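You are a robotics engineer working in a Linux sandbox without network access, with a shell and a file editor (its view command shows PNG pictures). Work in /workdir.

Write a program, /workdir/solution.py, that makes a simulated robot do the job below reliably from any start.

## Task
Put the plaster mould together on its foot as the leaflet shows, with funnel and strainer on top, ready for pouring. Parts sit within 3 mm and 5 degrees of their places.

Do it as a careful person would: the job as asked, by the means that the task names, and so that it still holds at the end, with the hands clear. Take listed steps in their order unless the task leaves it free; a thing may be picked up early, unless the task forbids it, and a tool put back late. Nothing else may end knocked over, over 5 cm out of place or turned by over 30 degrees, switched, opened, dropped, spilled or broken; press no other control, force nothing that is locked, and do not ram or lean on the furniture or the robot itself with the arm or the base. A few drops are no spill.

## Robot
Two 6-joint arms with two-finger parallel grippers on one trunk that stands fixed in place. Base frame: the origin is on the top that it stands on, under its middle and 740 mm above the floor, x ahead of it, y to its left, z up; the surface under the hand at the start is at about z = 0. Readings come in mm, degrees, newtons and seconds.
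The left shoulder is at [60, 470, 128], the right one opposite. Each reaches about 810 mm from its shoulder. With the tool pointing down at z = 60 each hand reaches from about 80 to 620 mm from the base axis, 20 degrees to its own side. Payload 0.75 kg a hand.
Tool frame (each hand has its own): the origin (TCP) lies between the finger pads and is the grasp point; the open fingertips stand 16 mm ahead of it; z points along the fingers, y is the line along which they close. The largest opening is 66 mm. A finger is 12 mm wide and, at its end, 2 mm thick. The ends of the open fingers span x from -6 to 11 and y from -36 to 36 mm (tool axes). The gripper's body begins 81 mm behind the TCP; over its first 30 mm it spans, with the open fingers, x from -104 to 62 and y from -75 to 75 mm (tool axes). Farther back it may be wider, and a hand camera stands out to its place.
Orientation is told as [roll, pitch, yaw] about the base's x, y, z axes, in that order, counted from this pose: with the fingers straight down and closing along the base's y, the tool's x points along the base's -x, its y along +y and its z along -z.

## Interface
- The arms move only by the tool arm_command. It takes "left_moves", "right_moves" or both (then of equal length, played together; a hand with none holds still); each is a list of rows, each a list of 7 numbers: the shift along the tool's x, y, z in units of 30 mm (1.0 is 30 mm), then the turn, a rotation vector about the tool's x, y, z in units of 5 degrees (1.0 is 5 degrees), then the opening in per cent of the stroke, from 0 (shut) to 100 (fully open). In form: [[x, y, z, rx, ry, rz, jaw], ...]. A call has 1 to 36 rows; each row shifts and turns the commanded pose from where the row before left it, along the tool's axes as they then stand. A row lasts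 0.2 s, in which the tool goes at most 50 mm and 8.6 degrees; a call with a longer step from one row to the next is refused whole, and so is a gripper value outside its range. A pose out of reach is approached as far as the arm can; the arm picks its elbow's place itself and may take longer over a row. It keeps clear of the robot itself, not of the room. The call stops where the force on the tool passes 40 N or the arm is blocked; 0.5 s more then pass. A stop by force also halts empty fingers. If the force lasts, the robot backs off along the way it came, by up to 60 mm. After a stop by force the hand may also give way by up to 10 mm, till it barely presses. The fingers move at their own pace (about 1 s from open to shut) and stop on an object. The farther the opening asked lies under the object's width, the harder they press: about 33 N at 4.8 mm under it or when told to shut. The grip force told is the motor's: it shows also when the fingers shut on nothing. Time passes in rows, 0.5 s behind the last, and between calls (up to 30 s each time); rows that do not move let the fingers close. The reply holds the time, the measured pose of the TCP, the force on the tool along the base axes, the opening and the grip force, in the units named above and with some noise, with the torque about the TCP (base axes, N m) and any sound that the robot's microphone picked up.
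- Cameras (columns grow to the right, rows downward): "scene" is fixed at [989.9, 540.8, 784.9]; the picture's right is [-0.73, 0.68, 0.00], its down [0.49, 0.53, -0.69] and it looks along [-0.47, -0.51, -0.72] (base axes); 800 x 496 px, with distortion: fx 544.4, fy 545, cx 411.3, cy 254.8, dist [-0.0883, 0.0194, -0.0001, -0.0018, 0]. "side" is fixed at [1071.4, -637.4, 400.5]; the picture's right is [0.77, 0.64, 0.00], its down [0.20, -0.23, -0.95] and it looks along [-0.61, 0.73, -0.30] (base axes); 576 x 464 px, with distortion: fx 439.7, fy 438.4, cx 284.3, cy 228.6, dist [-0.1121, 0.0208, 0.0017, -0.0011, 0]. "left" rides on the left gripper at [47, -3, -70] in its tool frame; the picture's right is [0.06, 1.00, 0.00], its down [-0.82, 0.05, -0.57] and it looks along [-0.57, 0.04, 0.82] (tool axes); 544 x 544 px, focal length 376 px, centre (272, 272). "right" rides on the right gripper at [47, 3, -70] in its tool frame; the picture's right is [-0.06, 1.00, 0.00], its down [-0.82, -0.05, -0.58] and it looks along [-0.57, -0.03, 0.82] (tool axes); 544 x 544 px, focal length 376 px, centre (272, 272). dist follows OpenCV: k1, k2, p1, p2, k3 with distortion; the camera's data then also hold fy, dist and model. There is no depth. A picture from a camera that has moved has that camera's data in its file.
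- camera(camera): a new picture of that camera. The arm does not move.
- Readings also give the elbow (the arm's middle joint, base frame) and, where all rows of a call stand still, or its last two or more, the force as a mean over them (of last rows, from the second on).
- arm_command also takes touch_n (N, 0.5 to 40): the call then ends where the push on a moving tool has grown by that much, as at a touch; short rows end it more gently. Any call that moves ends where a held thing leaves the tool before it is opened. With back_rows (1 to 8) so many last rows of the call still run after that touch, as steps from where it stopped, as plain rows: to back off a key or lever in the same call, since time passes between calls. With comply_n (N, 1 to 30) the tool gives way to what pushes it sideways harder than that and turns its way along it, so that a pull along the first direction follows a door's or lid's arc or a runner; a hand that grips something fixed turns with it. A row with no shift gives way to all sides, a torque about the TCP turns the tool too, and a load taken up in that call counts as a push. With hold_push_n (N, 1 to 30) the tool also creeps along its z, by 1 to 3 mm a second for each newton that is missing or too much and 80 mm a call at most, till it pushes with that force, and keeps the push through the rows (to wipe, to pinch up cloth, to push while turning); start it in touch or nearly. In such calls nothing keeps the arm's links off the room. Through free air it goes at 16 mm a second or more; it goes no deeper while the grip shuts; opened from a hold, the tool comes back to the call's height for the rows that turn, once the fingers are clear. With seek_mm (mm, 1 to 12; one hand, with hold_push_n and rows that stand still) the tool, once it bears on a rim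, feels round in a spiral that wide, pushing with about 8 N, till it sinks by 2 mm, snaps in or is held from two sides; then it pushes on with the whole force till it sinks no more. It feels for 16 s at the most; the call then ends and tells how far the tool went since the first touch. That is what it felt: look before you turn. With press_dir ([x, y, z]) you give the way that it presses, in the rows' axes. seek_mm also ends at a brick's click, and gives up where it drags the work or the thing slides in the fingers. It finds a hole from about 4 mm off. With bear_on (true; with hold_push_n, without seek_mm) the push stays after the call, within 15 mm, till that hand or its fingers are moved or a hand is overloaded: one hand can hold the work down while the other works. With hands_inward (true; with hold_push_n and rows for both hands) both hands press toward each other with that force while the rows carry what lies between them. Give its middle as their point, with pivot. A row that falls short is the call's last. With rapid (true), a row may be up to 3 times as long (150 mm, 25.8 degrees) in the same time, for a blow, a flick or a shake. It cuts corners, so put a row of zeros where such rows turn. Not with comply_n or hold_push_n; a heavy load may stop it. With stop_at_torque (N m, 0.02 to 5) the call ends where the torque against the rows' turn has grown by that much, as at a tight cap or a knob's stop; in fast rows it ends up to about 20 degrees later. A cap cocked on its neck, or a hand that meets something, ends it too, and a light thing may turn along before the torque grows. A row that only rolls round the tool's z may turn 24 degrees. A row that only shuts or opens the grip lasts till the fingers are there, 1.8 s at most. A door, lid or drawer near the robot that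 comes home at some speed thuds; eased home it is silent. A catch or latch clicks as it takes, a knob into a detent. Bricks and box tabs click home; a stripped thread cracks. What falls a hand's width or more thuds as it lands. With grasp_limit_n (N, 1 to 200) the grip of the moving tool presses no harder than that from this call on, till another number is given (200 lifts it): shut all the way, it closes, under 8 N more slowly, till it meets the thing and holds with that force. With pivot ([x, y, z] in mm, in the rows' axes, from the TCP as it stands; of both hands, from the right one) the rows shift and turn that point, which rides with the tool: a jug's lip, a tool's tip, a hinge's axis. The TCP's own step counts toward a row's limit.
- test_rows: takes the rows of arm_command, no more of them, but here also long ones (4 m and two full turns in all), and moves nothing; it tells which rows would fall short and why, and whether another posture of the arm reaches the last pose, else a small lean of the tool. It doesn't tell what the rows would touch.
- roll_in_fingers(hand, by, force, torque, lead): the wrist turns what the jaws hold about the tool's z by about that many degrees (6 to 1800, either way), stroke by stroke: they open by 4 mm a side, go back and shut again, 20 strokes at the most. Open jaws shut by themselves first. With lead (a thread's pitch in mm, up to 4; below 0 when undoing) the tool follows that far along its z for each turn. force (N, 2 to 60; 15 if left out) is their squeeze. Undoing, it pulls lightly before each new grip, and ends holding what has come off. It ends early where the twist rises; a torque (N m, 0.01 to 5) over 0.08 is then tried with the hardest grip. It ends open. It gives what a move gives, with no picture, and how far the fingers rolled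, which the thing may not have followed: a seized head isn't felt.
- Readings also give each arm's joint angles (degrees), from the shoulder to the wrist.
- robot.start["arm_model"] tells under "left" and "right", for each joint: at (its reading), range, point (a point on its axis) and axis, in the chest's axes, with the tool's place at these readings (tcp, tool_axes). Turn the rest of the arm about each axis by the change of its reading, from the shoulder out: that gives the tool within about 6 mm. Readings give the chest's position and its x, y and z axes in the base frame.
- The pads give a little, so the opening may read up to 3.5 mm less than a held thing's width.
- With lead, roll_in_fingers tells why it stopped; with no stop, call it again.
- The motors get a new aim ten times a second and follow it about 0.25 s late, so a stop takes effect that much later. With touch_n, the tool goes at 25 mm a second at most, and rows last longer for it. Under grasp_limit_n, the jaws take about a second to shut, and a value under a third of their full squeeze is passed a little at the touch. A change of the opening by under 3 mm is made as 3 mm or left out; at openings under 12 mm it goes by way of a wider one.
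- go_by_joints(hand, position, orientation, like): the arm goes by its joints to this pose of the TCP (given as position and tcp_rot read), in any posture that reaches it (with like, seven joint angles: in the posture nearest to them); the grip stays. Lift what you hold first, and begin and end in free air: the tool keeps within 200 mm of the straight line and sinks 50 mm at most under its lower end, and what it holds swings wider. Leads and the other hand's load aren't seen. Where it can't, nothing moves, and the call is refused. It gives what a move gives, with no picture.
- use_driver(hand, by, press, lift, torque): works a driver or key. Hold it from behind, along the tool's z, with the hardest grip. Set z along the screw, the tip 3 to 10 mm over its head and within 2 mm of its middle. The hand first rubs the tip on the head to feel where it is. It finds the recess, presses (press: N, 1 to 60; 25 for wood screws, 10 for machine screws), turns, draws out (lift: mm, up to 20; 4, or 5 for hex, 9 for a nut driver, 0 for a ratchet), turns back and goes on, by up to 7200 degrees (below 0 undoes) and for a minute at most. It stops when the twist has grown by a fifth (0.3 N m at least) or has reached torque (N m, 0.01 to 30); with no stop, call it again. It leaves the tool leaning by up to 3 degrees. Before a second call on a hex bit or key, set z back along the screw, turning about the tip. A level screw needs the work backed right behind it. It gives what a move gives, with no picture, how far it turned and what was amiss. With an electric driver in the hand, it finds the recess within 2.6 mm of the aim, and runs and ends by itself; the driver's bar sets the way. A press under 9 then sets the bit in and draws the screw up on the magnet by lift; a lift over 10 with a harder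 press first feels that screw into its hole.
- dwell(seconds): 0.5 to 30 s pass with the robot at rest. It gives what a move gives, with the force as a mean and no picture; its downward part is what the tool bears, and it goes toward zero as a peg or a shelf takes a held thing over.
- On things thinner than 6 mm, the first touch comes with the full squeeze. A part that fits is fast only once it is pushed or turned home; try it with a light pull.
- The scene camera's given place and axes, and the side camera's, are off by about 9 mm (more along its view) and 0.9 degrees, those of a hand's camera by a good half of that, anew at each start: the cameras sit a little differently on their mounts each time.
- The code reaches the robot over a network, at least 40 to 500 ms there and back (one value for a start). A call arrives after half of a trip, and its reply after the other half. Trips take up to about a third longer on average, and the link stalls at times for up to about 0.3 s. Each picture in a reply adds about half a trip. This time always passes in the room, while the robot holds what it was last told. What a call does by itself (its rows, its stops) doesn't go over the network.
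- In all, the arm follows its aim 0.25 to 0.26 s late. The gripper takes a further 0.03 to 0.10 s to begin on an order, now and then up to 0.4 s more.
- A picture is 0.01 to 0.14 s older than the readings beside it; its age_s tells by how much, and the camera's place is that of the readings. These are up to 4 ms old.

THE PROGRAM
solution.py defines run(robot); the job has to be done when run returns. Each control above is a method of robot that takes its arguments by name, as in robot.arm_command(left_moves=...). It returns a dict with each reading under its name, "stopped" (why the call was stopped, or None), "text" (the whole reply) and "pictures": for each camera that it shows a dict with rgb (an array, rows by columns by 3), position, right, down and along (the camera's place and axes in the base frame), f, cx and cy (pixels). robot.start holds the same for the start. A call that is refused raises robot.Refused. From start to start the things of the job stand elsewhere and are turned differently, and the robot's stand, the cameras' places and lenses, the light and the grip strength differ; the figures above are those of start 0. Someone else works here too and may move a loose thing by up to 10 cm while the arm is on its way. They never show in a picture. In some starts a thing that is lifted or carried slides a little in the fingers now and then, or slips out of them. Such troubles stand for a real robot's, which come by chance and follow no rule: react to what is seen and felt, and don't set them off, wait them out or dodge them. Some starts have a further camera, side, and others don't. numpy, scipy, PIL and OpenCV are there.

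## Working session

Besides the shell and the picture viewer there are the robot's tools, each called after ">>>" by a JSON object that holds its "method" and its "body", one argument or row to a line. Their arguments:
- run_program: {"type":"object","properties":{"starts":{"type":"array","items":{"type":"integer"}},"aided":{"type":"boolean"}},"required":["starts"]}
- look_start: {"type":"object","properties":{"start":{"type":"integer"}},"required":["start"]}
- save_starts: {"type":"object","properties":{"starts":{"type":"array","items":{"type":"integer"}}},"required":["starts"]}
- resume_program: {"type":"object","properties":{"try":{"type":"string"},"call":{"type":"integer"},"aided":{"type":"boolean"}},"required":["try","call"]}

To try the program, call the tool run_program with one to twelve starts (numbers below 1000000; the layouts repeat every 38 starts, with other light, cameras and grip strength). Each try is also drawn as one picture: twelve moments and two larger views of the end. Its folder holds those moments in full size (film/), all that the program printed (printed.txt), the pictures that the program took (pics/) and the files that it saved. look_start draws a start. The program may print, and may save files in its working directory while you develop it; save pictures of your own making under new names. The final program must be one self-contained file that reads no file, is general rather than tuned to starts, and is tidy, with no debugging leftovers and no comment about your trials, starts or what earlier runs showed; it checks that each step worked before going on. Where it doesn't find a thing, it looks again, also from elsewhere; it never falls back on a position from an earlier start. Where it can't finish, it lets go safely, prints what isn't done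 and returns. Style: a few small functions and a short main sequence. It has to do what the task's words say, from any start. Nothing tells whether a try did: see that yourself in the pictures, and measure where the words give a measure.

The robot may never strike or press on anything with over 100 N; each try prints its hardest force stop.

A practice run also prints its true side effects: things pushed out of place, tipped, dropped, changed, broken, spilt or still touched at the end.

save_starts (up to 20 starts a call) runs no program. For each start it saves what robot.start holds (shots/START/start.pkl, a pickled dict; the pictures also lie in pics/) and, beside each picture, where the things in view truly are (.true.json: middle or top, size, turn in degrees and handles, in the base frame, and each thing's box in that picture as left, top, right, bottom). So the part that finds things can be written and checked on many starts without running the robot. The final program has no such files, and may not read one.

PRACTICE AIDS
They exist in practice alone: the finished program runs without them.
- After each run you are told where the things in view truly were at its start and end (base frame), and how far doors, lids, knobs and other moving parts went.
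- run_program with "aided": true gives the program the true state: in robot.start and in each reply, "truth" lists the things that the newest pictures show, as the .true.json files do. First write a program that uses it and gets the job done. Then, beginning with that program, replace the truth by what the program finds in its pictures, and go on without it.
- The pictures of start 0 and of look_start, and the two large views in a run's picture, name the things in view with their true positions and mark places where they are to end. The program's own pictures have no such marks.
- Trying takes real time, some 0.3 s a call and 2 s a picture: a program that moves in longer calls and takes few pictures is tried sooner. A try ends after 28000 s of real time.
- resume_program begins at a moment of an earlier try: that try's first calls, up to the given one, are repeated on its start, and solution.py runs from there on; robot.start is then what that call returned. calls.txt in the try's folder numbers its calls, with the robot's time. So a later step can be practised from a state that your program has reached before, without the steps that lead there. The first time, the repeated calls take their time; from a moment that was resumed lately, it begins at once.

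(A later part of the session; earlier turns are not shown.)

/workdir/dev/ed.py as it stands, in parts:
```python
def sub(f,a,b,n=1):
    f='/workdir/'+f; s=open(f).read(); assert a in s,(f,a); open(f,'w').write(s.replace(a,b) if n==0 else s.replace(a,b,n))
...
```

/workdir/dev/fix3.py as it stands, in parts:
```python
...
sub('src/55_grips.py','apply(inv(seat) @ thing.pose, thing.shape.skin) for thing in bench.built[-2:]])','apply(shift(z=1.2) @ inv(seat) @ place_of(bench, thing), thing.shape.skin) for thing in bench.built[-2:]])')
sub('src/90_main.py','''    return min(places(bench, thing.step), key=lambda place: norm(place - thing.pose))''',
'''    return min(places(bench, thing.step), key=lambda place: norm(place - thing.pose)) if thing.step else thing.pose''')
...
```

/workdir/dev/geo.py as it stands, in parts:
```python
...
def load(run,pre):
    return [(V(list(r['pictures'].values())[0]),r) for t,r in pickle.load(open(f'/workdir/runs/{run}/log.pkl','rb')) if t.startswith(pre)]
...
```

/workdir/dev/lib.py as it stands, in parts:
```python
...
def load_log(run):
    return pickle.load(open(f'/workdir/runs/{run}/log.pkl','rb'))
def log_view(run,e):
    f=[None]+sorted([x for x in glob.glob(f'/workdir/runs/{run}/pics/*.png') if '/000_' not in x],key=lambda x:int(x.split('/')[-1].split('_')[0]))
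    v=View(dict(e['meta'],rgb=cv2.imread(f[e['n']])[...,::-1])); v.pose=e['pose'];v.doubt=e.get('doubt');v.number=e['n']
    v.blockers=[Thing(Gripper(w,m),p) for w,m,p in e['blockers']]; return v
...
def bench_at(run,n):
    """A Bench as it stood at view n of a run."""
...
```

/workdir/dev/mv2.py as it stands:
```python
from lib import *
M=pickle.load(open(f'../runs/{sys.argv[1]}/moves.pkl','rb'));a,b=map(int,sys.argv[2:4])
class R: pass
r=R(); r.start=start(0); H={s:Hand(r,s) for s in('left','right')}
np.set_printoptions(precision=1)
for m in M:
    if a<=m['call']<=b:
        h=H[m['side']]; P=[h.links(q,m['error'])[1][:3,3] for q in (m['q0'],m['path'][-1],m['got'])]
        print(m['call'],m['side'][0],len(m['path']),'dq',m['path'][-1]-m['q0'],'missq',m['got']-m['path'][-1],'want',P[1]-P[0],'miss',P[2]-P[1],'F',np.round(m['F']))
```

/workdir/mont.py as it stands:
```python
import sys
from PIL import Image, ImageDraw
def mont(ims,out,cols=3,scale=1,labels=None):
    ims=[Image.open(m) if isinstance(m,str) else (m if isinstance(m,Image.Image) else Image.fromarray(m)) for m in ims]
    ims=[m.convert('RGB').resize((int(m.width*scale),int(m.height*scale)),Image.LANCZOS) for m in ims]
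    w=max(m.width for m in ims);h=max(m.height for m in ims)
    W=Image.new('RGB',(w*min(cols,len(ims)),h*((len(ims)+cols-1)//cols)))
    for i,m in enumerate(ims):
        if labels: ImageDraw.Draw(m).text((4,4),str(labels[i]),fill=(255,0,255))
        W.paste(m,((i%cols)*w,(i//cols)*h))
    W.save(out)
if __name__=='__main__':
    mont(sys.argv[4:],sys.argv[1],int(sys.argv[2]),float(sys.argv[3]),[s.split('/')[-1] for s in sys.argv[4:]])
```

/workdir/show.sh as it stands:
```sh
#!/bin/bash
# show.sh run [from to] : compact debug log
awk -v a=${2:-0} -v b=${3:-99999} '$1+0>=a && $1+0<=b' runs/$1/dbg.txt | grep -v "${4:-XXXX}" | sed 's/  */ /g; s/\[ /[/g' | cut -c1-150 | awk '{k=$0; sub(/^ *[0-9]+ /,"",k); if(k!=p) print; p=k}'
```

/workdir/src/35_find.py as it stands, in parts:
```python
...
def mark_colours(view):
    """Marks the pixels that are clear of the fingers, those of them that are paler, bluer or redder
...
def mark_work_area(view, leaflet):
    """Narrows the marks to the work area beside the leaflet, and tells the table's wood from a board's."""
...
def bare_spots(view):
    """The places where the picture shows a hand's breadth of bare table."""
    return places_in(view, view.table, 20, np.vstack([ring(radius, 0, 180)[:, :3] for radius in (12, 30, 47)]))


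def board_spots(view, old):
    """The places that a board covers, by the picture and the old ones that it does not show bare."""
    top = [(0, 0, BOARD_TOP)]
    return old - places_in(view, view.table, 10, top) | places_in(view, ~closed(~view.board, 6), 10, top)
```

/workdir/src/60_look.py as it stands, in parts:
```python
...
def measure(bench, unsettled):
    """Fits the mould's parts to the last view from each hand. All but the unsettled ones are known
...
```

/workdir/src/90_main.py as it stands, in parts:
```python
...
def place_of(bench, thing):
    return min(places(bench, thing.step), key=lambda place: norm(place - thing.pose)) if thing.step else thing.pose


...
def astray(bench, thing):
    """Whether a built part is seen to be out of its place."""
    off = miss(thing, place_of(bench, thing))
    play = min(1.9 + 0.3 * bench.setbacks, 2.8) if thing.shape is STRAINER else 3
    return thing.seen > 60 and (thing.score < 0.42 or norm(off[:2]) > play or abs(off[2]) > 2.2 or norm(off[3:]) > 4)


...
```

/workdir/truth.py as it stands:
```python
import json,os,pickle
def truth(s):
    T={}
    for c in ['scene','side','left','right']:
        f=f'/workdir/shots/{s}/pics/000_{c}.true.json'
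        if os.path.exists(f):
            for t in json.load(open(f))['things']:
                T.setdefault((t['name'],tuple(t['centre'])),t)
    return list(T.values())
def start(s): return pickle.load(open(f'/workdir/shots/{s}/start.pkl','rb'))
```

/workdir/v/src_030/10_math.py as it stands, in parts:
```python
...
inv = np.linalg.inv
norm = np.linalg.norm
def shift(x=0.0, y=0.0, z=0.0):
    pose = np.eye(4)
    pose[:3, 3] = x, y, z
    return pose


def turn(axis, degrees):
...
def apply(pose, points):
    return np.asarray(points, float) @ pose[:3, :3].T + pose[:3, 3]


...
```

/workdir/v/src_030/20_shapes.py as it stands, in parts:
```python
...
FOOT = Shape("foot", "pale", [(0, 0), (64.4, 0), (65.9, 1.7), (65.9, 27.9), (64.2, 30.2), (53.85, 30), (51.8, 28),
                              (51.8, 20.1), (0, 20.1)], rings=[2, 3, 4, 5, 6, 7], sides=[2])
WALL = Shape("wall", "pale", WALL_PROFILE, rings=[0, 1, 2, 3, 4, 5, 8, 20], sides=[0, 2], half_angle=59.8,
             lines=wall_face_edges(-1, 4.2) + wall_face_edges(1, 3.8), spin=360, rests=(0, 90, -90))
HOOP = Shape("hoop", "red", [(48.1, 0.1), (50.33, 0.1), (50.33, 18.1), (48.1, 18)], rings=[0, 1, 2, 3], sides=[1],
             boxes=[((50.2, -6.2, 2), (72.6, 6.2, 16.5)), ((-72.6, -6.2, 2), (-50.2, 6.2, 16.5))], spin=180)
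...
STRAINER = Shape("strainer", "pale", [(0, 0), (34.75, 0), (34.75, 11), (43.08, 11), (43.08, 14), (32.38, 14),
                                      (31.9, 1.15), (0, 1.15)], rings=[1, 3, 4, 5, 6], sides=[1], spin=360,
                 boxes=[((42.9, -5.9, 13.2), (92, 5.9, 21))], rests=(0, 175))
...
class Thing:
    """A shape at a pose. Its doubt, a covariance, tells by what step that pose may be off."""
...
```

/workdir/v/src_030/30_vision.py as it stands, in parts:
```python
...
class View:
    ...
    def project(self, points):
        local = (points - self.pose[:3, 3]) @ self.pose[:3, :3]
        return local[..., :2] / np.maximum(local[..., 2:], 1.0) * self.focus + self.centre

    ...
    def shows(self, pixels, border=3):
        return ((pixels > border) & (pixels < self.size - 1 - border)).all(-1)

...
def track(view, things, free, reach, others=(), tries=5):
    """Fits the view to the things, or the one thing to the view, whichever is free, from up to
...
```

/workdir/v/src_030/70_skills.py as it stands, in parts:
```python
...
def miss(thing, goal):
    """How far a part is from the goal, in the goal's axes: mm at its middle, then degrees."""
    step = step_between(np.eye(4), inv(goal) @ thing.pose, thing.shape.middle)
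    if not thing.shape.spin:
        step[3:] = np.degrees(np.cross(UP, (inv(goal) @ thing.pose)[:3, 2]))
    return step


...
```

```bash
cd /workdir; cat > dev/t50.py <<'EOF'
import sys,glob,pickle,re,numpy as np
np.set_printoptions(suppress=True,precision=1,linewidth=200)
for d in sorted(sum((glob.glob(f'/workdir/runs/{p}_start*') for p in sys.argv[1:]),[])):
    try: L=pickle.load(open(d+'/log.pkl','rb'))
    except Exception: continue
    T={}
    for e in L[-2:]:
        for t in e['truth']: T[t['name']]=t
    if 'slip strainer' not in T or T['slip strainer']['centre'][2]<170 or 'mould foot' not in T: continue
    f=np.array(T['mould foot']['centre'][:2]); o=[]
    last=[l for l in open(d+'/dbg.txt') if ' built ' in l][-7:]
    est={l.split()[2]:np.array(re.search(r'\[(.*?)\]',l).group(1).split(),float)[:2] for l in last}
    for n in ('mould hoop','pouring collar','slip funnel','slip strainer'):
        if n not in T: o.append('?'); continue
        c=T[n]['centre'][:2]-f
        if 'strainer' in n: a=np.radians(T[n]['yaw']); c=c-26*np.array([np.cos(a),np.sin(a)])
        o.append('%s %.1f/%.1f'%(n.split()[1][:3],np.hypot(*c),np.hypot(*est.get(n.split()[1],(9,9)))))
    if max(float(x.split()[1].split('/')[k]) for x in o if x!='?' for k in (0,1))>1.9: print(d.split('/')[-1],*o)
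    else: print('.',end='')
EOF
python dev/t50.py 023 024 025 026 027 030 031; echo; grep " built \| at \|jaw" runs/031_start203/dbg.txt | tail -42 | sed 's/  */ /g' | cut -c1-120 | grep -v "built wall"
```

```text
.023_start20 hoo 0.0/0.3 col 1.4/0.9 fun 2.0/1.7 str 0.0/0.5
023_start21 hoo 1.4/0.7 col 1.4/0.1 fun 1.0/0.8 str 2.2/1.0
023_start22 hoo 1.0/0.4 col 2.0/1.9 fun 1.0/0.9 str 1.0/0.1
..024_start25 hoo 1.0/0.9 col 1.0/0.7 fun 2.2/1.1 str 1.0/0.8
...024_start29 hoo 1.0/0.6 col 1.0/0.7 fun 2.0/1.3 str 1.0/0.5
....025_start36 hoo 2.2/1.4 col 1.0/0.8 fun 1.4/1.0 str 0.1/0.3
.025_start80 hoo 1.4/0.8 col 1.0/0.7 fun 1.4/0.6 str 2.2/0.6
.026_start103 hoo 1.4/1.0 col 1.0/0.6 fun 1.0/0.8 str 2.1/1.0
......026_start110 hoo 1.0/0.6 col 1.0/0.6 fun 2.2/1.6 str 1.4/1.0
.026_start112 hoo 1.4/0.4 col 1.0/0.8 fun 2.2/1.0 str 2.1/0.8
027_start102 hoo 2.2/1.4 col 1.0/0.4 fun 0.0/0.6 str 1.1/0.5
...027_start133 hoo 1.4/0.7 col 1.4/0.2 fun 2.2/0.9 str 2.2/0.8
030_start133 hoo 0.0/0.1 col 2.2/1.4 fun 3.2/2.1 str 1.0/0.1
030_start140 hoo 1.0/0.6 col 1.0/0.3 fun 2.0/1.0 str 1.1/0.5
.030_start143 hoo 0.0/0.7 col 1.4/0.8 fun 2.0/1.3 str 1.8/0.5
030_start144 hoo 1.0/1.0 col 1.4/0.7 fun 2.0/1.4 str 0.0/0.6
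031_start200 hoo 0.0/0.5 col 1.0/0.9 fun 2.0/1.6 str 1.1/0.4
..031_start203 hoo 2.0/1.4 col 2.8/1.3 fun 3.6/2.1 str 1.0/0.5
......031_start210 hoo 1.0/0.5 col 1.0/0.6 fun 2.0/1.3 str 1.1/0.7
.
 256 at [ 1.3 0.2 86.2] yaw 90.2 tilt 0.1 w 13.3 trim [ 0.1 -0.5 -0.1 0.1 0.2 0.1]
 259 jaw left 27 -> 27.4
 261 built hoop [ 1.5 0. 86. ] yaw 90.6 tilt 0.0 0.77 460 est-true [-0.5 0. -0.1] yaw 0.6 truetilt 0 
 275 jaw left 0 -> 56.5
 319 at [ 5.6 0.4 127.3] yaw 0.8 tilt 3.9 w 56.4 trim [ 0.1 -0. -0.4 0.4 0.4 -0.2]
 322 at [ 1.6 0.3 118.4] yaw 0.4 tilt 0.4 w 56.4 trim [ 0.1 -0.4 0.2 -0. 0.1 0.2]
 326 at [ 0.2 0.3 116. ] yaw -0.1 tilt 0.1 w 56.4 trim [ 0.1 -0.4 0.5 0. -0.1 0.1]
 329 at [ 0.7 -0.5 103.1] yaw -0.0 tilt 0.1 w 56.4 trim [ 0.1 -0.4 0.5 0. -0.1 0.1]
 332 jaw left 66 -> 66.0
 334 built hoop [ 1.5 0. 86. ] yaw 90.0 tilt 0.0 0.80 513 est-true [-0.5 0. -0.1] yaw 0.0 truetilt 0 
 334 built collar [ 0.5 -0.5 103.3] yaw -0.0 tilt 0.1 0.75 424 est-true [-0.5 -0.4 -0.5] yaw 0.0 truetilt 0 
 361 jaw left 0 -> 25.6
 394 jaw right 0 -> 4.0
 396 jaw left 40 -> 39.6
 414 at [ 1.7 2.7 163. ] yaw -0.3 tilt 1.9 w 3.9 trim [ 0.2 0.1 -0.2 -0.1 0.1 0.3]
 417 at [ 0.4 0.2 140.9] yaw -0.1 tilt 0.4 w 3.9 trim [ 0.2 0.2 -0.4 0. 0.4 0.1]
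 420 at [ 1.1 0.8 113.6] yaw -0.1 tilt 0.5 w 3.9 trim [ 0.2 0.2 -0.4 0. 0.4 0.1]
 423 jaw right 18 -> 17.8
 425 built hoop [ 1.4 -0. 85.9] yaw 90.1 tilt 0.0 0.72 364 est-true [-0.6 0. -0.2] yaw 0.1 truetilt 0 
 425 built collar [ 0.8 1.1 103.4] yaw -0.0 tilt 0.0 0.71 104 est-true [-1.2 -1. -0.5] yaw 0.0 truetilt 0 
 425 built funnel [ 1.5 2. 113.7] yaw -0.0 tilt 0.1 0.86 406 est-true [-0.6 -1. -0.4] yaw 0.0 truetilt 0 
 438 jaw left 0 -> 11.8
 459 at [ 2.1 1.2 202.9] yaw 91.0 tilt 1.2 w 11.8 trim [-0.1 -0.1 -0. 0.3 0.3 -0.2]
 465 at [ 0.6 0.9 186.7] yaw 90.1 tilt 0.2 w 11.8 trim [-0.1 -0.2 -0. -0. 0. -0.1]
 469 at [ 0.7 -0.3 167.1] yaw 90.1 tilt 0.3 w 11.8 trim [-0.1 -0.2 -0. -0. 0. -0.1]
 472 jaw left 26 -> 25.8
 474 built hoop [ 1.3 -0.4 86. ] yaw 90.5 tilt 0.0 0.79 404 est-true [-0.7 -0.4 -0.1] yaw 0.5 truetilt 0 
 474 built collar [ 1. 0.9 103.4] yaw -0.0 tilt 0.0 0.71 112 est-true [-1. -1.1 -0.4] yaw 0.0 truetilt 0 
 474 built funnel [ 1.3 1.6 113.5] yaw -0.0 tilt 0.0 0.75 88 est-true [-0.7 -1.4 -0.6] yaw 0.0 truetilt 0 
 474 built strainer [ 0.2 -0.5 167.2] yaw 90.1 tilt 0.1 0.84 583 est-true [-0.8 -0.5 -0.4] yaw 0.1 truetilt 0 
```

```bash
cd /workdir; cat > dev/t51.py <<'EOF'
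import sys,glob,re,numpy as np
np.set_printoptions(suppress=True,precision=1,linewidth=200)
v=lambda l:np.array(re.search(r'\[(.*?)\]',l).group(1).split(),float)
R={k:[] for k in ('hoop','collar','funnel','strainer')}
for d in sorted(sum((glob.glob(f'/workdir/runs/{p}_start*') for p in sys.argv[1:]),[])):
    at=None;name=None;n=0;prev={}
    for l in open(d+'/dbg.txt'):
        w=l.split()
        if len(w)<3: continue
        if w[1]=='PLAN': name=w[2];n=0;hand=w[4];lean=w[11] if len(w)>11 else ''
        if w[1]=='at': at=v(l);n+=1
        if w[1]=='built' and w[2]==name and at is not None and name in R: R[name].append((d.split('/')[-1],at[:2],v(l)[:2],n,hand,lean)); at=None
for k,r in R.items():
    a=np.array([np.hypot(*x[1]) for x in r]);b=np.array([np.hypot(*x[2]) for x in r]);m=np.array([x[2]-x[1] for x in r])
    print(k,len(r),'at release mean %.2f'%a.mean(),'after mean %.2f'%b.mean(),'p90 %.2f max %.2f'%(np.percentile(b,90),b.max()),'moved mean',m.mean(0),'rms',np.sqrt((m**2).mean(0)),'watches %.1f'%np.mean([x[3] for x in r]))
    for i in np.argsort(-b)[:6]: print('    ',*r[i])
r=R['funnel']
for h in ('left','right'):
    m=np.array([x[2]-x[1] for x in r if x[4]==h]); a=np.array([x[1] for x in r if x[4]==h]); print(h,len(m),'at',a.mean(0),a.std(0),'moved',m.mean(0),m.std(0))
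EOF
python dev/t51.py 023 024 025 026 027 030 031
```

```text
hoop 54 at release mean 0.89 after mean 0.76 p90 1.30 max 1.62 moved mean [-0.1  0.1] rms [0.2 0.5] watches 3.6
     023_start23 [-0.5  1.3] [-0.6  1.5] 6 left 27
     031_start203 [1.3 0.2] [1.5 0. ] 3 left 18
     026_start108 [ 1.2 -0.8] [ 1.3 -0.6] 3 left 18
     031_start201 [1.7 0. ] [1.4 0.1] 4 left 27
     031_start205 [1.5 0.2] [1.3 0.2] 4 left 18
     027_start102 [1.3 0.6] [1.1 0.7] 3 left 0
collar 54 at release mean 0.77 after mean 0.79 p90 1.28 max 1.77 moved mean [-0.  -0.4] rms [0.2 0.5] watches 3.6
     026_start107 [ 1.3 -0.7] [ 1.3 -1.2] 3 left 24
     023_start21 [ 1.  -0.6] [ 1.1 -1.2] 4 left 24
     025_start37 [ 1.5 -0. ] [ 1.4 -0.2] 3 left 36
     025_start33 [ 0.5 -0.9] [-0.  -1.4] 4 left 24
     024_start29 [-0.2 -0.9] [-0.1 -1.3] 4 left 24
     026_start102 [ 0.3 -0.9] [ 0.1 -1.3] 4 left 12
funnel 50 at release mean 0.98 after mean 0.90 p90 1.51 max 2.50 moved mean [-0. -0.] rms [0.3 0.5] watches 3.7
     031_start203 [1.1 0.8] [1.5 2. ] 3 right 36
     024_start25 [ 0.1 -0.5] [-0.5 -2. ] 3 right 24
     024_start29 [1.7 1. ] [1.6 0.5] 4 right 36
     030_start143 [1.4 0.9] [1.6 0.1] 3 right 36
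     025_start37 [-1.3 -0.1] [-1.3 -0.8] 3 right 24
     031_start200 [-0.2  2.1] [0.2 1.5] 5 right 36
strainer 51 at release mean 0.78 after mean 0.63 p90 1.13 max 1.30 moved mean [-0.2 -0.2] rms [0.4 0.3] watches 3.9
     031_start205 [-1.6 -0.1] [-1.3 -0.1] 3 left 36
     026_start107 [1.2 0.9] [0.9 0.9] 3 left 36
     027_start103 [1.4 0.2] [ 1.2 -0.2] 3 left 36
     024_start30 [-0.2  0.5] [-1.  -0.6] 4 left 27
     026_start109 [ 0.6 -0.2] [ 0.9 -0.7] 3 left 36
     027_start130 [ 0.8 -0.2] [ 0.8 -0.8] 4 left 36
left 3 at [ 0.1 -0.5] [0.3 0.2] moved [-0.3  0.3] [0.2 0.2]
right 47 at [0.2 0.5] [0.7 0.7] moved [-0. -0.] [0.3 0.5]
```

```bash
cd /workdir; python - <<'EOF'
import sys; sys.path.insert(0,'dev')
from ed import *
sub('src/90_main.py','''    """Whether a built part is seen to be out of its place."""
    off = miss(thing, place_of(bench, thing))
    play = min(1.9 + 0.3 * bench.setbacks, 2.8) if thing.shape is STRAINER else 3
''','''    """Whether a built part is seen to be out of its place. One that lies on top is held to a closer measure."""
    off = miss(thing, place_of(bench, thing))
    on_top = thing is bench.built[-1] and thing.shape not in (WALL, HOOP)
    play = min(1.9 + 0.3 * bench.setbacks, 2.8) if on_top else 3
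''')
EOF
grep -B7 -A6 TROUBLE runs/031_start204/dbg.txt | sed 's/  */ /g' | cut -c1-140; echo; grep -B22 -A12 TROUBLE runs/031_start206/dbg.txt | grep -v sight| sed 's/  */ /g' | cut -c1-140
```

```text
 413 built wall [ 0.3 0.9 20. ] yaw 120.4 tilt 0.0 0.87 182 est-true [-0.4 0.3 -0.1] yaw 0.4 truetilt 0 
 413 built wall [ 1.2 0.1 20. ] yaw -120.3 tilt 0.0 0.66 113 est-true [ 0.4 1. -0.1] yaw -0.3 truetilt 0 
 413 built wall [ 0.8 0.3 20. ] yaw -0.1 tilt 0.0 0.77 163 est-true [-0. -0.1 -0.1] yaw -0.1 truetilt 0 
 413 built hoop [ 0.1 0.8 86. ] yaw 89.6 tilt 0.0 0.68 346 est-true [ 0.1 0.8 -0.1] yaw -0.4 truetilt 0 
 413 built collar [ 0.2 -0. 103.4] yaw 0.0 tilt 0.0 0.70 109 est-true [ 0.2 -0. -0.4] yaw 0.0 truetilt 0 
 413 built funnel [ 0.8 -0.2 113.7] yaw -0.0 tilt 0.1 0.82 450 est-true [-0.2 -0.2 -0.4] yaw 0.0 truetilt 0 
 413 PLAN strainer table left cost 3.07 grip az 0 lean 0 goal [342.7 82.7 0. ] yaw 45.0 tilt 0.0 call 186
 422 TROUBLE no clear way for the left arm call 187
 426 jaw left 66 -> 65.5
 429 jaw right 18 -> 17.9
 431 jaw right 32 -> 31.9
 433 PLAN strainer table left cost 3.77 grip az 0 lean 0 goal [353.7 76.4 0. ] yaw 75.0 tilt 0.0 call 191
 459 sight 75 strainer 0.72 moved [ 1.9 3. 0.7 -1.4 -2.1 -2. ] est-true [-0.1 -0.4 -1.6] yaw -0.3 truetilt 14
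 464 sight 76 strainer 0.75 moved [-0. 0.2 0.2 2.2 -0. 0. ] est-true [-0.1 -0.2 -1.4] yaw -0.8 truetilt 14

 115 at [-11.4 7.6 40.4] yaw 119.9 tilt 0.6 w 31.8 trim [ 0. -0.7 0.9 -0.2 -0.4 0.3]
 116 at [-9. 10.8 39.8] yaw 120.1 tilt 0.3 w 31.8 trim [ 0. -0.7 1. -0.1 -0.5 0.3]
 121 at [-0.7 0.8 40.5] yaw 120.1 tilt 0.3 w 31.8 trim [ 0. -0.9 1. -0.2 -0.6 0.4]
 124 at [-0.1 0.7 20.2] yaw 120.3 tilt 0.6 w 31.8 trim [ 0. -0.9 1. -0.2 -0.6 0.4]
 126 jaw right 46 -> 45.8
 129 built wall [ 0.3 0.8 20. ] yaw 119.7 tilt 0.1 0.83 501 est-true [ 1. 0.3 -0.1] yaw -1.3 truetilt 0 
 129 PLAN wall seat right cost 1.72 grip az 3 lean 30 goal [467. -16.3 20. ] yaw -120.3 tilt 0.0 call 43
 148 jaw right 0 -> 32.9
 149 PLAN wall seat right cost 1.24 grip az 3 lean 30 goal [467. -16.3 20. ] yaw -120.3 tilt 0.0 call 55
 163 locate 23 left [-0.9 -0.2 0.6 -0.1 0. -2.2 9.7 -0.3 1.2] [0.75, 0.85]
 163 at [-46.9 -18.7 52.5] yaw -121.7 tilt 6.8 w 31.5 trim [-0.1 -0.1 0.5 -0.1 0.2 0.4]
 168 at [ -9.3 -12.6 35.6] yaw -120.9 tilt 0.5 w 31.5 trim [-0.1 -0.6 0.9 -0.1 -0.2 0.3]
 168 TROUBLE the wall cannot be brought over its seat call 64
 171 jaw left 66 -> 66.1
 173 jaw right 0 -> 31.5
 174 PLAN wall table right cost 3.49 grip az 3 lean 30 goal [311.4 -27.7 0. ] yaw 15.0 tilt 0.0 call 68
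 200 jaw right 46 -> 45.5
 202 PLAN wall seat right cost 1.92 grip az 3 lean 30 goal [467. -16.3 20. ] yaw -120.3 tilt 0.0 call 77
 210 jaw right 0 -> 32.9
```

```bash
cd /workdir; cat > dev/t52.py <<'EOF'
import sys,glob,pickle,numpy as np
for run in sys.argv[1:]:
    L=pickle.load(open(f'/workdir/runs/{run}/log.pkl','rb')); last={}
    for e in L:
        for t in e['truth']:
            n=t['name']
            if 'wall' in n and 'board' not in n: continue
            held=[x[0] for x in e['things'] if x[3] or x[4]]
            if n in last and np.linalg.norm(np.subtract(t['centre'],last[n][0]))>3 and not any(h in n for h in held if 'board' not in n): print(run,n,last[n],'->',t['centre'],e['n'],'call',e['call'],held)
            last[n]=(t['centre'],e['n'])
EOF
python dev/t52.py 031_start209 031_start210; grep -B6 -A3 "TROUBLE" runs/031_start210/dbg.txt | sed 's/  */ /g' | cut -c1-140;  grep -B4 -A1 "TROUBLE" runs/031_start209/dbg.txt | sed 's/  */ /g' | cut -c1-140
```

```text
031_start209 mould hoop ([577.0, 483.0, 33.0], 57) -> [578.0, 483.0, 9.0] 58 call 164 []
031_start209 slip funnel ([460.0, 225.0, 42.0], 71) -> [404.0, 203.0, 42.0] 72 call 195 []
031_start210 mould hoop ([589.0, 245.0, 38.0], 47) -> [591.0, 248.0, 19.0] 48 call 129 []
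031_start210 mould hoop ([591.0, 248.0, 19.0], 48) -> [566.0, 266.0, 19.0] 49 call 132 []
031_start210 mould hoop ([566.0, 266.0, 19.0], 50) -> [569.0, 265.0, 19.0] 51 call 140 []
031_start210 pouring collar ([510.0, 350.0, 26.0], 50) -> [513.0, 357.0, 36.0] 51 call 140 []
031_start210 pouring collar ([513.0, 357.0, 36.0], 51) -> [504.0, 387.0, 25.0] 52 call 147 []
031_start210 pouring collar ([504.0, 387.0, 25.0], 56) -> [505.0, 398.0, 30.0] 57 call 161 ['hoop']
031_start210 mould hoop ([492.0, 475.0, 36.0], 57) -> [494.0, 467.0, 9.0] 58 call 171 []
031_start210 pouring collar ([505.0, 398.0, 30.0], 57) -> [514.0, 401.0, 29.0] 58 call 171 []
031_start210 slip funnel ([460.0, 225.0, 42.0], 57) -> [459.0, 211.0, 42.0] 58 call 171 []
031_start210 slip strainer ([357.0, 384.0, 21.0], 57) -> [356.0, 370.0, 21.0] 58 call 171 []
031_start210 mould fittings board ([495.0, 280.0, 5.0], 57) -> [494.0, 265.0, 5.0] 58 call 171 []
 282 sight 45 hoop 0.74 moved [ 0. -0. -0.2 -0.5 0.1 -0.1] est-true [ 4.4 -3.2 0.9] yaw -1.7 truetilt 0
 286 sight 46 hoop 0.72 moved [ 0.2 -0. 1. -1.5 0.1 0. ] est-true [ 4.5 -3.2 2. ] yaw -1.7 truetilt 0
 290 jaw left 0 -> 13.3
 292 sight 47 hoop 0.67 moved [ 0.8 0. 0.6 0.1 -0.1 1. ] est-true [ 4.2 -2.9 1.6] yaw -0.1 truetilt 1
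 292 PLAN hoop seat left cost 0.49 grip az 0 lean 18 goal [470.8 -14.8 86. ] yaw 90.0 tilt 0.0 call 118
 300 STOPPED arm_command stopped in row 6 (left hand): the held thing left the tool; the commanded pose is now the measured one
 302 TROUBLE stopped in row 6 (left hand): the held thing left the tool call 120
 305 jaw left 0 -> 0.0
 307 jaw left 14 -> 13.9
 312 jaw right 46 -> 46.5
--
 333 collar [516.4 342.8 10.1] yaw 0.0 tilt 0.0 0.86 est-true [ 6.6 -2.4 0.2] yaw 0.0 truetilt 0
 333 hoop [594.2 239.5 10.3] yaw 99.1 tilt 1.4 0.86 est-true [ 3.6 -3.7 0.2] yaw -0.9 truetilt 0
 333 PLAN hoop seat left cost 1.04 grip az 0 lean 18 goal [470.8 -14.8 86. ] yaw 90.0 tilt 0.0 call 129
 353 sight 49 hoop 0.60 moved [-23.5 18.9 1.8 -1.9 -5.4 -0. ] est-true [ 5.4 -2.9 4.9] yaw -1.1 truetilt 0
 360 sight 50 hoop 0.73 moved [-1.2 0.6 -4. 2. 3.6 -0.9] est-true [ 4.4 -2.5 0.7] yaw -1.9 truetilt 0
 365 sight 51 hoop 0.76 moved [ 2.7 -1.8 0.8 -1.8 0.2 -3.4] est-true [ 4.2 -3.1 1.5] yaw -1.3 truetilt 0
 365 TROUBLE the hoop does not lie as it seemed call 140
 368 jaw left 30 -> 29.8
 371 jaw left 44 -> 43.7
 376 jaw right 66 -> 66.0
--
 486 built wall [ 0.2 0.8 20.1] yaw 119.6 tilt 0.1 0.74 272 est-true [ 1.9 0.4 -0. ] yaw -2.4 truetilt 0 
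 486 built wall [ 0.3 -0. 20. ] yaw -120.0 tilt 0.0 0.84 230 est-true [ 0.7 -0.3 -0.1] yaw -1.0 truetilt 0 
 486 built wall [ 0.6 0.9 20.1] yaw 0.5 tilt 0.0 0.80 272 est-true [-0.3 -0.2 0. ] yaw -0.5 truetilt 0 
 486 built hoop [ 0.7 0.6 85.9] yaw 90.4 tilt 0.0 0.71 450 est-true [ 0.7 -0.4 -0.2] yaw -0.6 truetilt 0 
 486 PLAN collar seat left cost 1.44 grip az 105 lean 36 goal [470.8 -14.8 103.4] yaw 0.0 tilt 0.0 call 194
 493 sight 68 collar 0.15 moved [ 0. -0. -0. -0. 0. -0.] est-true [ 2.6 -52.4 -3.8] yaw 0.0 truetilt 90
 493 TROUBLE the collar is not where it was call 196
 496 jaw left 66 -> 66.0
 498 jaw right 66 -> 66.0
 515 survey 69 left [ 1.2 -0.5 0.2 -5.8 0.8 -0.4 10.2 3.9 -2.2] ['foot', 'wall', 'wall', 'wall', 'hoop', 'funnel', 'collar', 'strainer']
 366 built wall [ 0.2 0.1 19.9] yaw -119.8 tilt 0.0 0.71 182 est-true [-0.4 -0.1 -0.2] yaw 0.2 truetilt 0 
 366 built wall [ 0.5 0.2 20.1] yaw 0.4 tilt 0.1 0.86 427 est-true [-0.4 0. -0. ] yaw -0.6 truetilt 0 
 366 PLAN hoop seat left cost 1.29 grip az 0 lean 18 goal [464.8 -12.1 86. ] yaw 90.0 tilt 0.0 call 139
 375 sight 52 hoop 0.63 moved [ 9.2 -5.8 5.1 1.3 1.8 -2.5] est-true [ 8.8 -5.3 1.5] yaw -0.4 truetilt 0
 375 TROUBLE the hoop does not lie as it seemed call 141
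 378 jaw left 66 -> 65.9
--
 528 built hoop [ 0.4 0.2 85.9] yaw 89.4 tilt 0.0 0.77 541 est-true [ 0.4 0.2 -0.2] yaw -0.6 truetilt 0 
 528 built collar [ 0.6 0.1 103.4] yaw -0.0 tilt 0.1 0.67 417 est-true [-0.4 0.2 -0.5] yaw 0.0 truetilt 0 
 528 PLAN funnel air left cost 2.94 grip az 90 lean 180 goal [470. 157.9 160. ] yaw -110.0 tilt 90.0 call 214
 538 sight 82 funnel 0.09 moved [ 0. 0. 0. 0. -0. 0.] est-true [56.6 20.9 0. ] yaw 0.0 truetilt 180
 538 TROUBLE the funnel is not where it was call 216
 541 jaw left 66 -> 65.9
```

```bash
cd /workdir; ./show.sh 031_start210 376 450 "   foot\|built\|    wall" | cut -c1-130 | head -40; ls runs/031_start210/d05*; python mont.py v/m.png 3 0.45 runs/031_start210/d0{50,51,52,56,57,58}_*.jpg
```

```text
 376 jaw right 66 -> 66.0
 376 PLAN hoop table left cost 3.23 grip az 180 lean 9 goal [500. 460. -0.1] yaw -60.0 tilt 0.0 call 144
 388 sight 52 hoop 0.85 moved [0.4 0.4 -0.5 2.7 0.2 1.1] est-true [4.7 -2.7 0.9] yaw -0.2 truetilt 0
 392 sight 53 hoop 0.80 moved [0.6 0.1 0. -0.2 0.6 -0.3] est-true [5.3 -2.6 1. ] yaw -0.5 truetilt 0
 396 sight 54 hoop 0.77 moved [-0.6 -0.9 -0.5 1.3 -1.2 0.5] est-true [4.6 -3.5 0.5] yaw 0.0 truetilt 0
 399 sight 55 hoop 0.76 moved [-0.3 0.1 -0.1 -0.1 -0.4 0.1] est-true [4.3 -3.4 0.5] yaw 0.2 truetilt 0
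 404 jaw left 0 -> 13.3
 406 sight 56 hoop 0.66 moved [0.5 0.5 0.5 -0.7 1.3 1. ] est-true [5.5 -2.5 0.9] yaw 0.2 truetilt 0
 406 PLAN hoop table left cost 2.84 grip az 180 lean 9 goal [500. 460. -0.1] yaw 30.0 tilt 0.0 call 159
 413 sight 57 hoop 0.73 moved [-0.7 1.8 -0.9 -2.3 -1.4 -0.6] est-true [7.5 -0.9 1.2] yaw -1.4 truetilt 2
 426 jaw left 27 -> 25.7
 428 PLAN hoop seat left cost 0.87 grip az 0 lean 18 goal [470.8 -14.8 86. ] yaw 90.0 tilt 0.0 call 168
 439 sight 58 hoop 0.74 moved [3.7 -3.2 5.6 -1.1 -0.1 0. ] est-true [8.7 -1.9 2.9] yaw -1.4 truetilt 0
 443 sight 59 hoop 0.72 moved [-0.2 0. -0.6 0.7 0.1 0.2] est-true [8.5 -1.9 2.3] yaw -1.1 truetilt 0
 446 sight 60 hoop 0.70 moved [-0.2 -0.2 0.7 -0.3 1.7 0.7] est-true [8.3 -2.1 2.9] yaw -0.4 truetilt 0
 449 jaw left 0 -> 13.3
runs/031_start210/d050_sight.jpg
runs/031_start210/d051_sight.jpg
runs/031_start210/d052_sight.jpg
runs/031_start210/d053_sight.jpg
runs/031_start210/d054_sight.jpg
runs/031_start210/d055_sight.jpg
runs/031_start210/d056_sight.jpg
runs/031_start210/d057_sight.jpg
runs/031_start210/d058_sight.jpg
runs/031_start210/d059_sight.jpg
```

View /workdir/v/m.png

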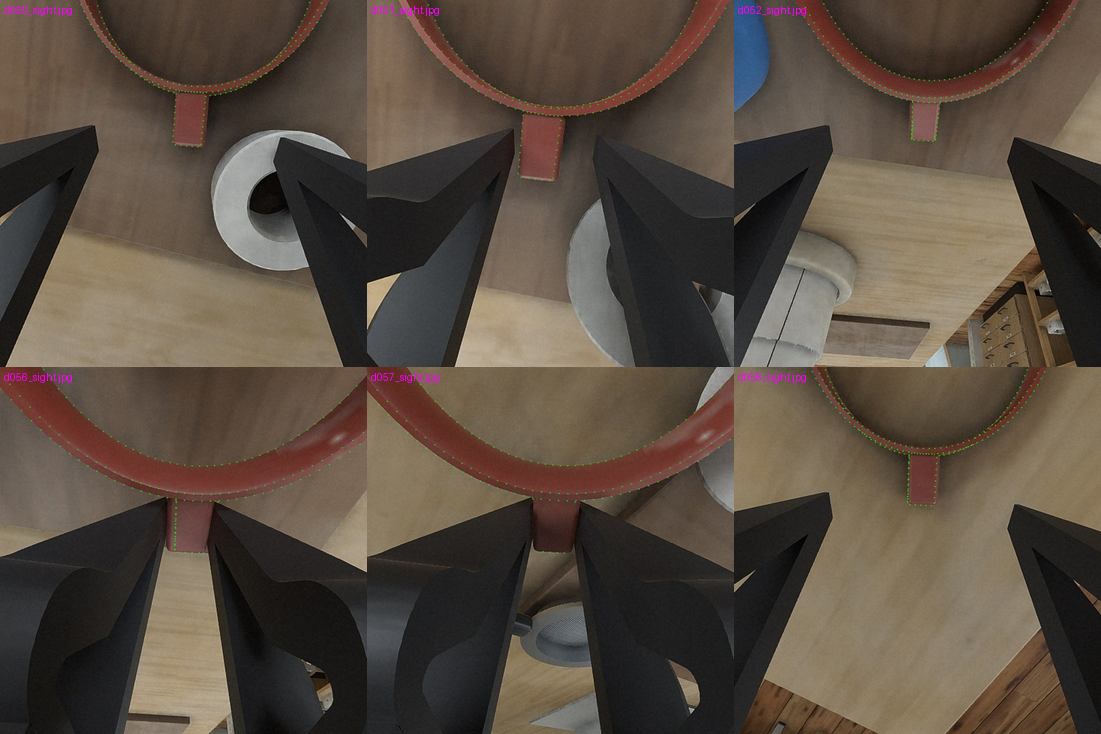

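```bash
cd /workdir; cat > dev/t53.py <<'EOF'
from lib import *
ims=[]
for d in sorted(sum((glob.glob(f'/workdir/runs/{p}*') for p in sys.argv[1:]),[])):
    run=d.split('/')[-1]; L=load_log(run)
    ns=sorted(int(x.split('/d')[-1][:3]) for x in glob.glob(d+'/d*_survey.jpg'))[:8]
    TT={t['name']:t for e in L[::-1] for t in e['truth']}; l=TT['mould leaflet']; f=TT['mould foot']
    FP=[t[1] for t in L[-1]['things'] if t[0]=='foot'][0]; off=FP[:2,3]-f['centre'][:2]
    P=shift(*(l['centre'][:2]+off))@turn('z',l['yaw']-90)@shift(96.5); spots=set();boards=set();out=[]
    def depth(S):
        S=np.array(list(S)).reshape(-1,3); r=np.full(len(S),999.)
        for n in ('mould fittings board','mould wall board'):
            if n in TT: b=TT[n]; q=abs(apply(inv(shift(*(b['centre'][:2]+off))@turn('z',b['yaw']-90)),S))[:,:2]-(120,160); r=np.minimum(r,np.where(q.max(1)>0,norm(np.maximum(q,0),axis=1),q.max(1)))
        return r
    for n in ns:
        b=bench_at(run,n) if n>4 else None
        v=log_view(run,L[n-1]); F=b.built if b else [Thing(FOOT,FP)]; pl=v.shows(v.project(F[0].pivot),60) and track(v,F,v,45); mark_colours(v); mark_work_area(v,P)
        s=bare_spots(v); spots|=s; boards=board_spots(v,boards)
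        out.append('%d%s:%d/%d'%(n,'p' if pl else '',(depth(s)<33).sum(),len(s)))
    print(run,*out,'| boards',len(boards),'false',(depth(boards)>15).sum(),flush=True)
    im=np.full((400,1200,3),255,np.uint8)
    for S,c,r in((spots,(0,160,0),4),(boards,(120,60,0),3)):
        for x,y,_ in S: cv2.circle(im,(int(600-y),int(700-x)),r,c,-1)
    ims.append(cv2.resize(im,None,fx=.4,fy=.4,interpolation=cv2.INTER_AREA))
while len(ims)%2: ims.append(ims[0]*0)
cv2.imwrite('/workdir/v/m.png',np.vstack([np.hstack(ims[i:i+2]) for i in range(0,len(ims),2)])[...,::-1])
EOF
cd dev; python t53.py 031_start
```

```text
031_start200 1p:11/62 3p:9/56 4:9/47 5:11/49 6:6/28 | boards 1241 false 199
031_start201 1p:11/54 3p:10/59 4:7/43 5:4/22 6:8/33 55:1/8 | boards 1288 false 220
031_start202 1p:8/53 3p:17/67 4:8/47 5:3/30 | boards 1162 false 167
031_start203 1p:11/56 3p:15/71 4:5/31 5:6/30 | boards 1204 false 160
031_start204 1p:15/75 3p:12/66 4:5/41 5:5/34 | boards 1249 false 205
031_start205 1p:11/68 3p:10/68 4:9/52 5:6/43 | boards 1185 false 173
031_start206 1p:9/62 3p:14/65 4:5/37 5:4/24 | boards 1233 false 177
031_start207 1p:5/51 3p:17/71 4:5/35 5:4/36 6:10/52 23:8/46 | boards 1214 false 161
031_start208 1p:15/59 3p:19/60 4:9/31 5:5/32 6:17/17 7:7/60 | boards 1276 false 187
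031_start209 1p:10/55 3p:15/72 4:4/35 5:3/20 6:9/48 7:6/23 34:4/33 83:6/36 | boards 1363 false 203
031_start210 1p:14/68 3p:11/57 4:6/40 5:3/33 6:11/54 48:0/0 69:3/9 | boards 1270 false 186
031_start211 1p:9/59 3p:13/69 4:8/49 5:4/33 7:1/19 | boards 1180 false 157
```

View /workdir/v/m.png

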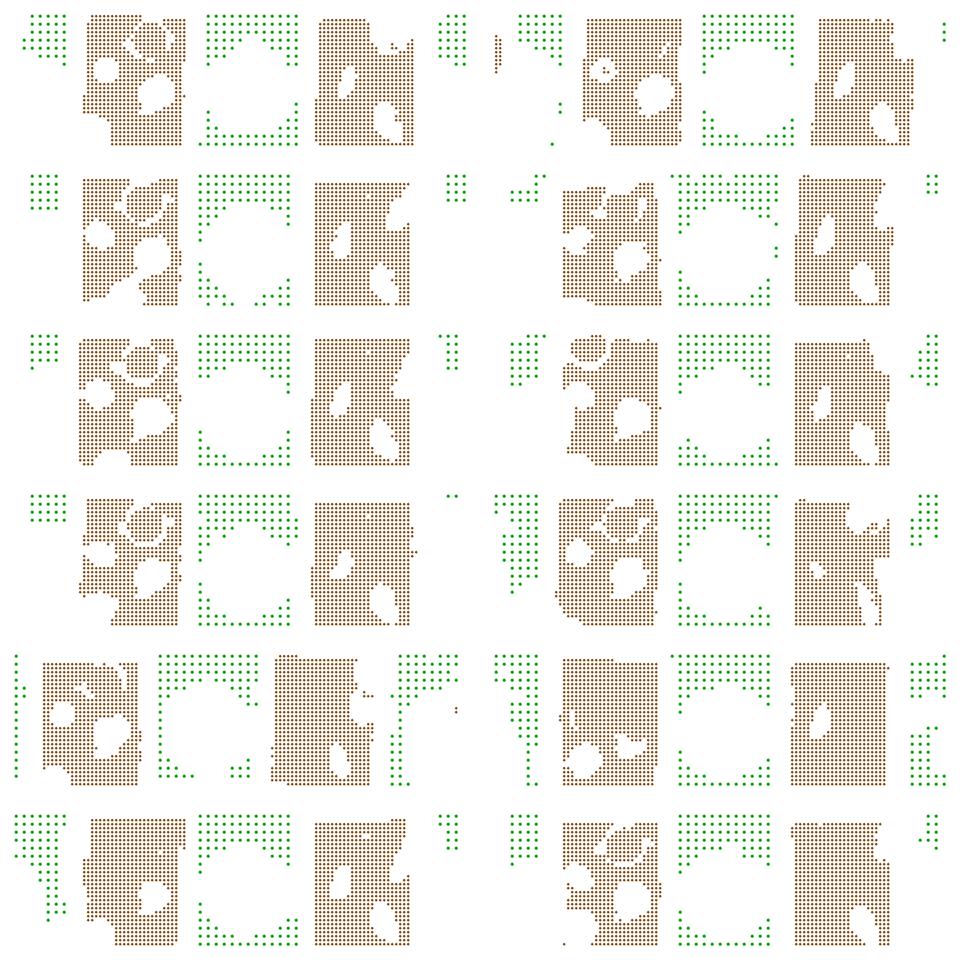

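```bash
cd /workdir/dev; python mv2.py 031_start210 159 172 | cut -c1-200; cd ..; python dev/t52.py $(ls runs | grep "^02[3-7]_\|^03") | grep "board\|leaflet\|foot"
```

```text
160 l 27 dq [ 23.1 -32.3  57.5  -0.2 -13.6  92.3] missq [ 1.1 -0.9  0.5 -0.6 -0.6 -0.7] want [-135.3  236.6   -5.9] miss [1.1 5.3 3.6] F [-0.  3.  4.]
162 l 4 dq [-2.6  3.2 -1.2  2.8  0.2 -2.5] missq [ 0.1 -0.1  0.3  0.1 -0.   0.1] want [  0.2  -8.2 -16.9] miss [-1.6  0.8 -0.4] F [-7.  2. -1.]
163 l 5 dq [-0.1  1.   0.2 -0.1 -1.3  0. ] missq [ 0.  -0.1  0.2  0.1 -0.2 -0.4] want [ 1.6 -0.8 -7.6] miss [-0.   0.3  0.2] F [2. 2. 4.]
164 l 4 dq [-0.   0.6  0.1 -0.1 -0.4  0.4] missq [-0.1 -0.2 -0.   0.2  0.1 -0.5] want [ 0.  -0.3 -4.2] miss [0.1 0.1 1.6] F [-3.  3.  6.]
165 l 4 dq [ 0.1  0.7  0.2 -0.2 -0.8  0.5] missq [-0.  -0.6 -0.1  0.2  0.3 -0.4] want [-0.1 -0.1 -5.6] miss [0.9 0.4 4.6] F [-6.  2. 11.]
166 l 5 dq [ 0.   1.1  0.3 -0.2 -1.   0.4] missq [-0.  -1.1 -0.2  0.2  0.7 -0.3] want [-0.9 -0.4 -8.6] miss [0.9 0.4 8.4] F [-9.  4. 20.]
168 l 8 dq [ 0.4 -3.3 -4.7  0.3  8.  -0.2] missq [-0.6 -0.4  0.2 -0.1 -0.   0.6] want [ 6.5  2.1 44.5] miss [-1.  -4.3  1.7] F [-0. -0. -6.]
170 l 43 dq [  11.5   31.1  -51.2   -3.5   28.8 -171.6] missq [-0.5  0.4 -0.4 -0.2  0.5  0.6] want [124.1  76.7  -3.7] miss [-0.1 -4.9 -1.5] F [-11.  -1.   1.]
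172 l 4 dq [ 0.3 -0.4  3.  -0.9 -3.  -0.3] missq [-0.1  0.4 -0.4 -0.1  0.1 -0.2] want [ -1.5  -0.5 -11.6] miss [ 0.7 -1.5 -1.4] F [24.  2. -1.]
023_start24 mould foot ([470.0, 41.0, 15.0], 52) -> [471.0, 44.0, 15.0] 53 call 160 ['wall']
027_start115 mould leaflet ([170.0, 103.0, 133.0], 51) -> [162.0, 105.0, 133.0] 52 call 179 []
030_start142 mould leaflet ([172.0, -3.0, 133.0], 55) -> [168.0, -2.0, 133.0] 56 call 175 []
031_start210 mould fittings board ([495.0, 280.0, 5.0], 57) -> [494.0, 265.0, 5.0] 58 call 171 []
```

```bash
cd /workdir; sed -n 1,25p dev/t9.py; cd dev; export OMP_NUM_THREADS=1; (python t9.py $(seq 0 18) > /tmp/p0a.txt 2>&1 &  python t9.py $(seq 19 37) > /tmp/p0b.txt 2>&1; wait); cat /tmp/p0a.txt /tmp/p0b.txt | cut -c1-170 | head -8
```

```text
from lib import *
class Rb: pass
for s in map(int,sys.argv[1:]):
    rb=Rb();rb.start=start(s);b=Bench(rb);T=tthings(truth(s),False);b.things=T
    b.built=[t for t in T if t.shape is FOOT];b.foot.pose=shift(*b.foot.pose[:3,3]);b.middle=b.foot.pose[1,3]
    b.spots=[(x,y,0) for x in range(340,620,20) for y in range(-560,561,20) if abs(y-b.middle)<120]
    for h in b.hands:
        p=home(h);h.reading=dict(h.reading);h.reading[h.side+'_position']=p[:3,3];h.reading[h.side+'_tcp_rot']=Rotation.from_matrix(p[:3,:3]*[-1,1,-1]).as_euler('xyz',degrees=True)
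    print(s,b.middle,end=': ')
    for st in STEPS:
        sh=st.shape
        P=paths_to(b,st);t=min([t for t in b.things if t.shape is sh and t not in b.built],key=lambda t:norm(t.pivot-b.foot.pivot));t0=time.time()
        try: r=plan(b,t,P);print(sh.name[:3],r.kind,r.hand.side[0],'%.1f'%r.cost,'' if r.kind=='seat' else r.path[-1][:3,3].round(),'%.0fs'%(time.time()-t0),end=' | ')
        except Trouble as e: print(e,end=' | ')
        t.pose=P[0][-1];t.step=st;b.built.append(t)
    print()
0 40.0: wal table r 2.6 [351. -68.   0.] 1s | wal table r 2.5 [409. -52.   0.] 1s | wal table r 3.3 [351. -68.   0.] 1s | hoo seat l 0.1  0s | col seat l 0.6  0s | fun ai
1 90.0: wal table r 1.9 [330.  20.   0.] 1s | wal table r 1.9 [381.  -1.   0.] 2s | wal table r 2.7 [330. -20.   0.] 2s | hoo seat l 0.0  0s | col seat l 0.2  0s | fun ai
2 40.0: wal table r 2.6 [351. -68.   0.] 1s | wal table r 2.5 [409. -52.   0.] 1s | wal table r 3.2 [351. -68.   0.] 1s | hoo seat l 0.1  0s | col seat l 0.6  0s | fun ai
3 -58.0: wal seat r 0.4  0s | wal seat r 0.4  0s | wal table r 3.0 [ 370. -160.    0.] 3s | hoo seat l 2.2  0s | col seat l 2.1  0s | fun air l 2.2 [400. 112. 160.] 3s | 
4 -10.0: wal seat r 1.9  0s | wal seat r 1.5  0s | wal table r 3.7 [ 370. -120.    0.] 2s | hoo seat l 0.7  0s | col seat l 1.4  0s | fun air l 2.9 [470. 160. 160.] 4s | 
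5 -10.0: wal seat r 1.9  0s | wal seat r 1.5  0s | wal seat r 2.0  0s | hoo seat l 0.9  0s | col seat l 1.4  0s | fun air l 2.9 [470. 160. 160.] 4s | str table l 3.6 [592
6 -10.0: wal seat r 2.1  0s | wal seat r 1.5  0s | wal table r 3.6 [ 370. -120.    0.] 4s | hoo seat l 0.9  0s | col seat l 1.4  0s | fun air l 2.9 [470. 160. 160.] 3s | 
7 -10.0: wal seat r 2.0  0s | wal seat r 1.5  0s | wal seat r 2.0  0s | hoo seat l 0.9  0s | col seat l 1.4  0s | fun air l 2.9 [470. 160. 160.] 4s | str seat l 1.4  0s |
```

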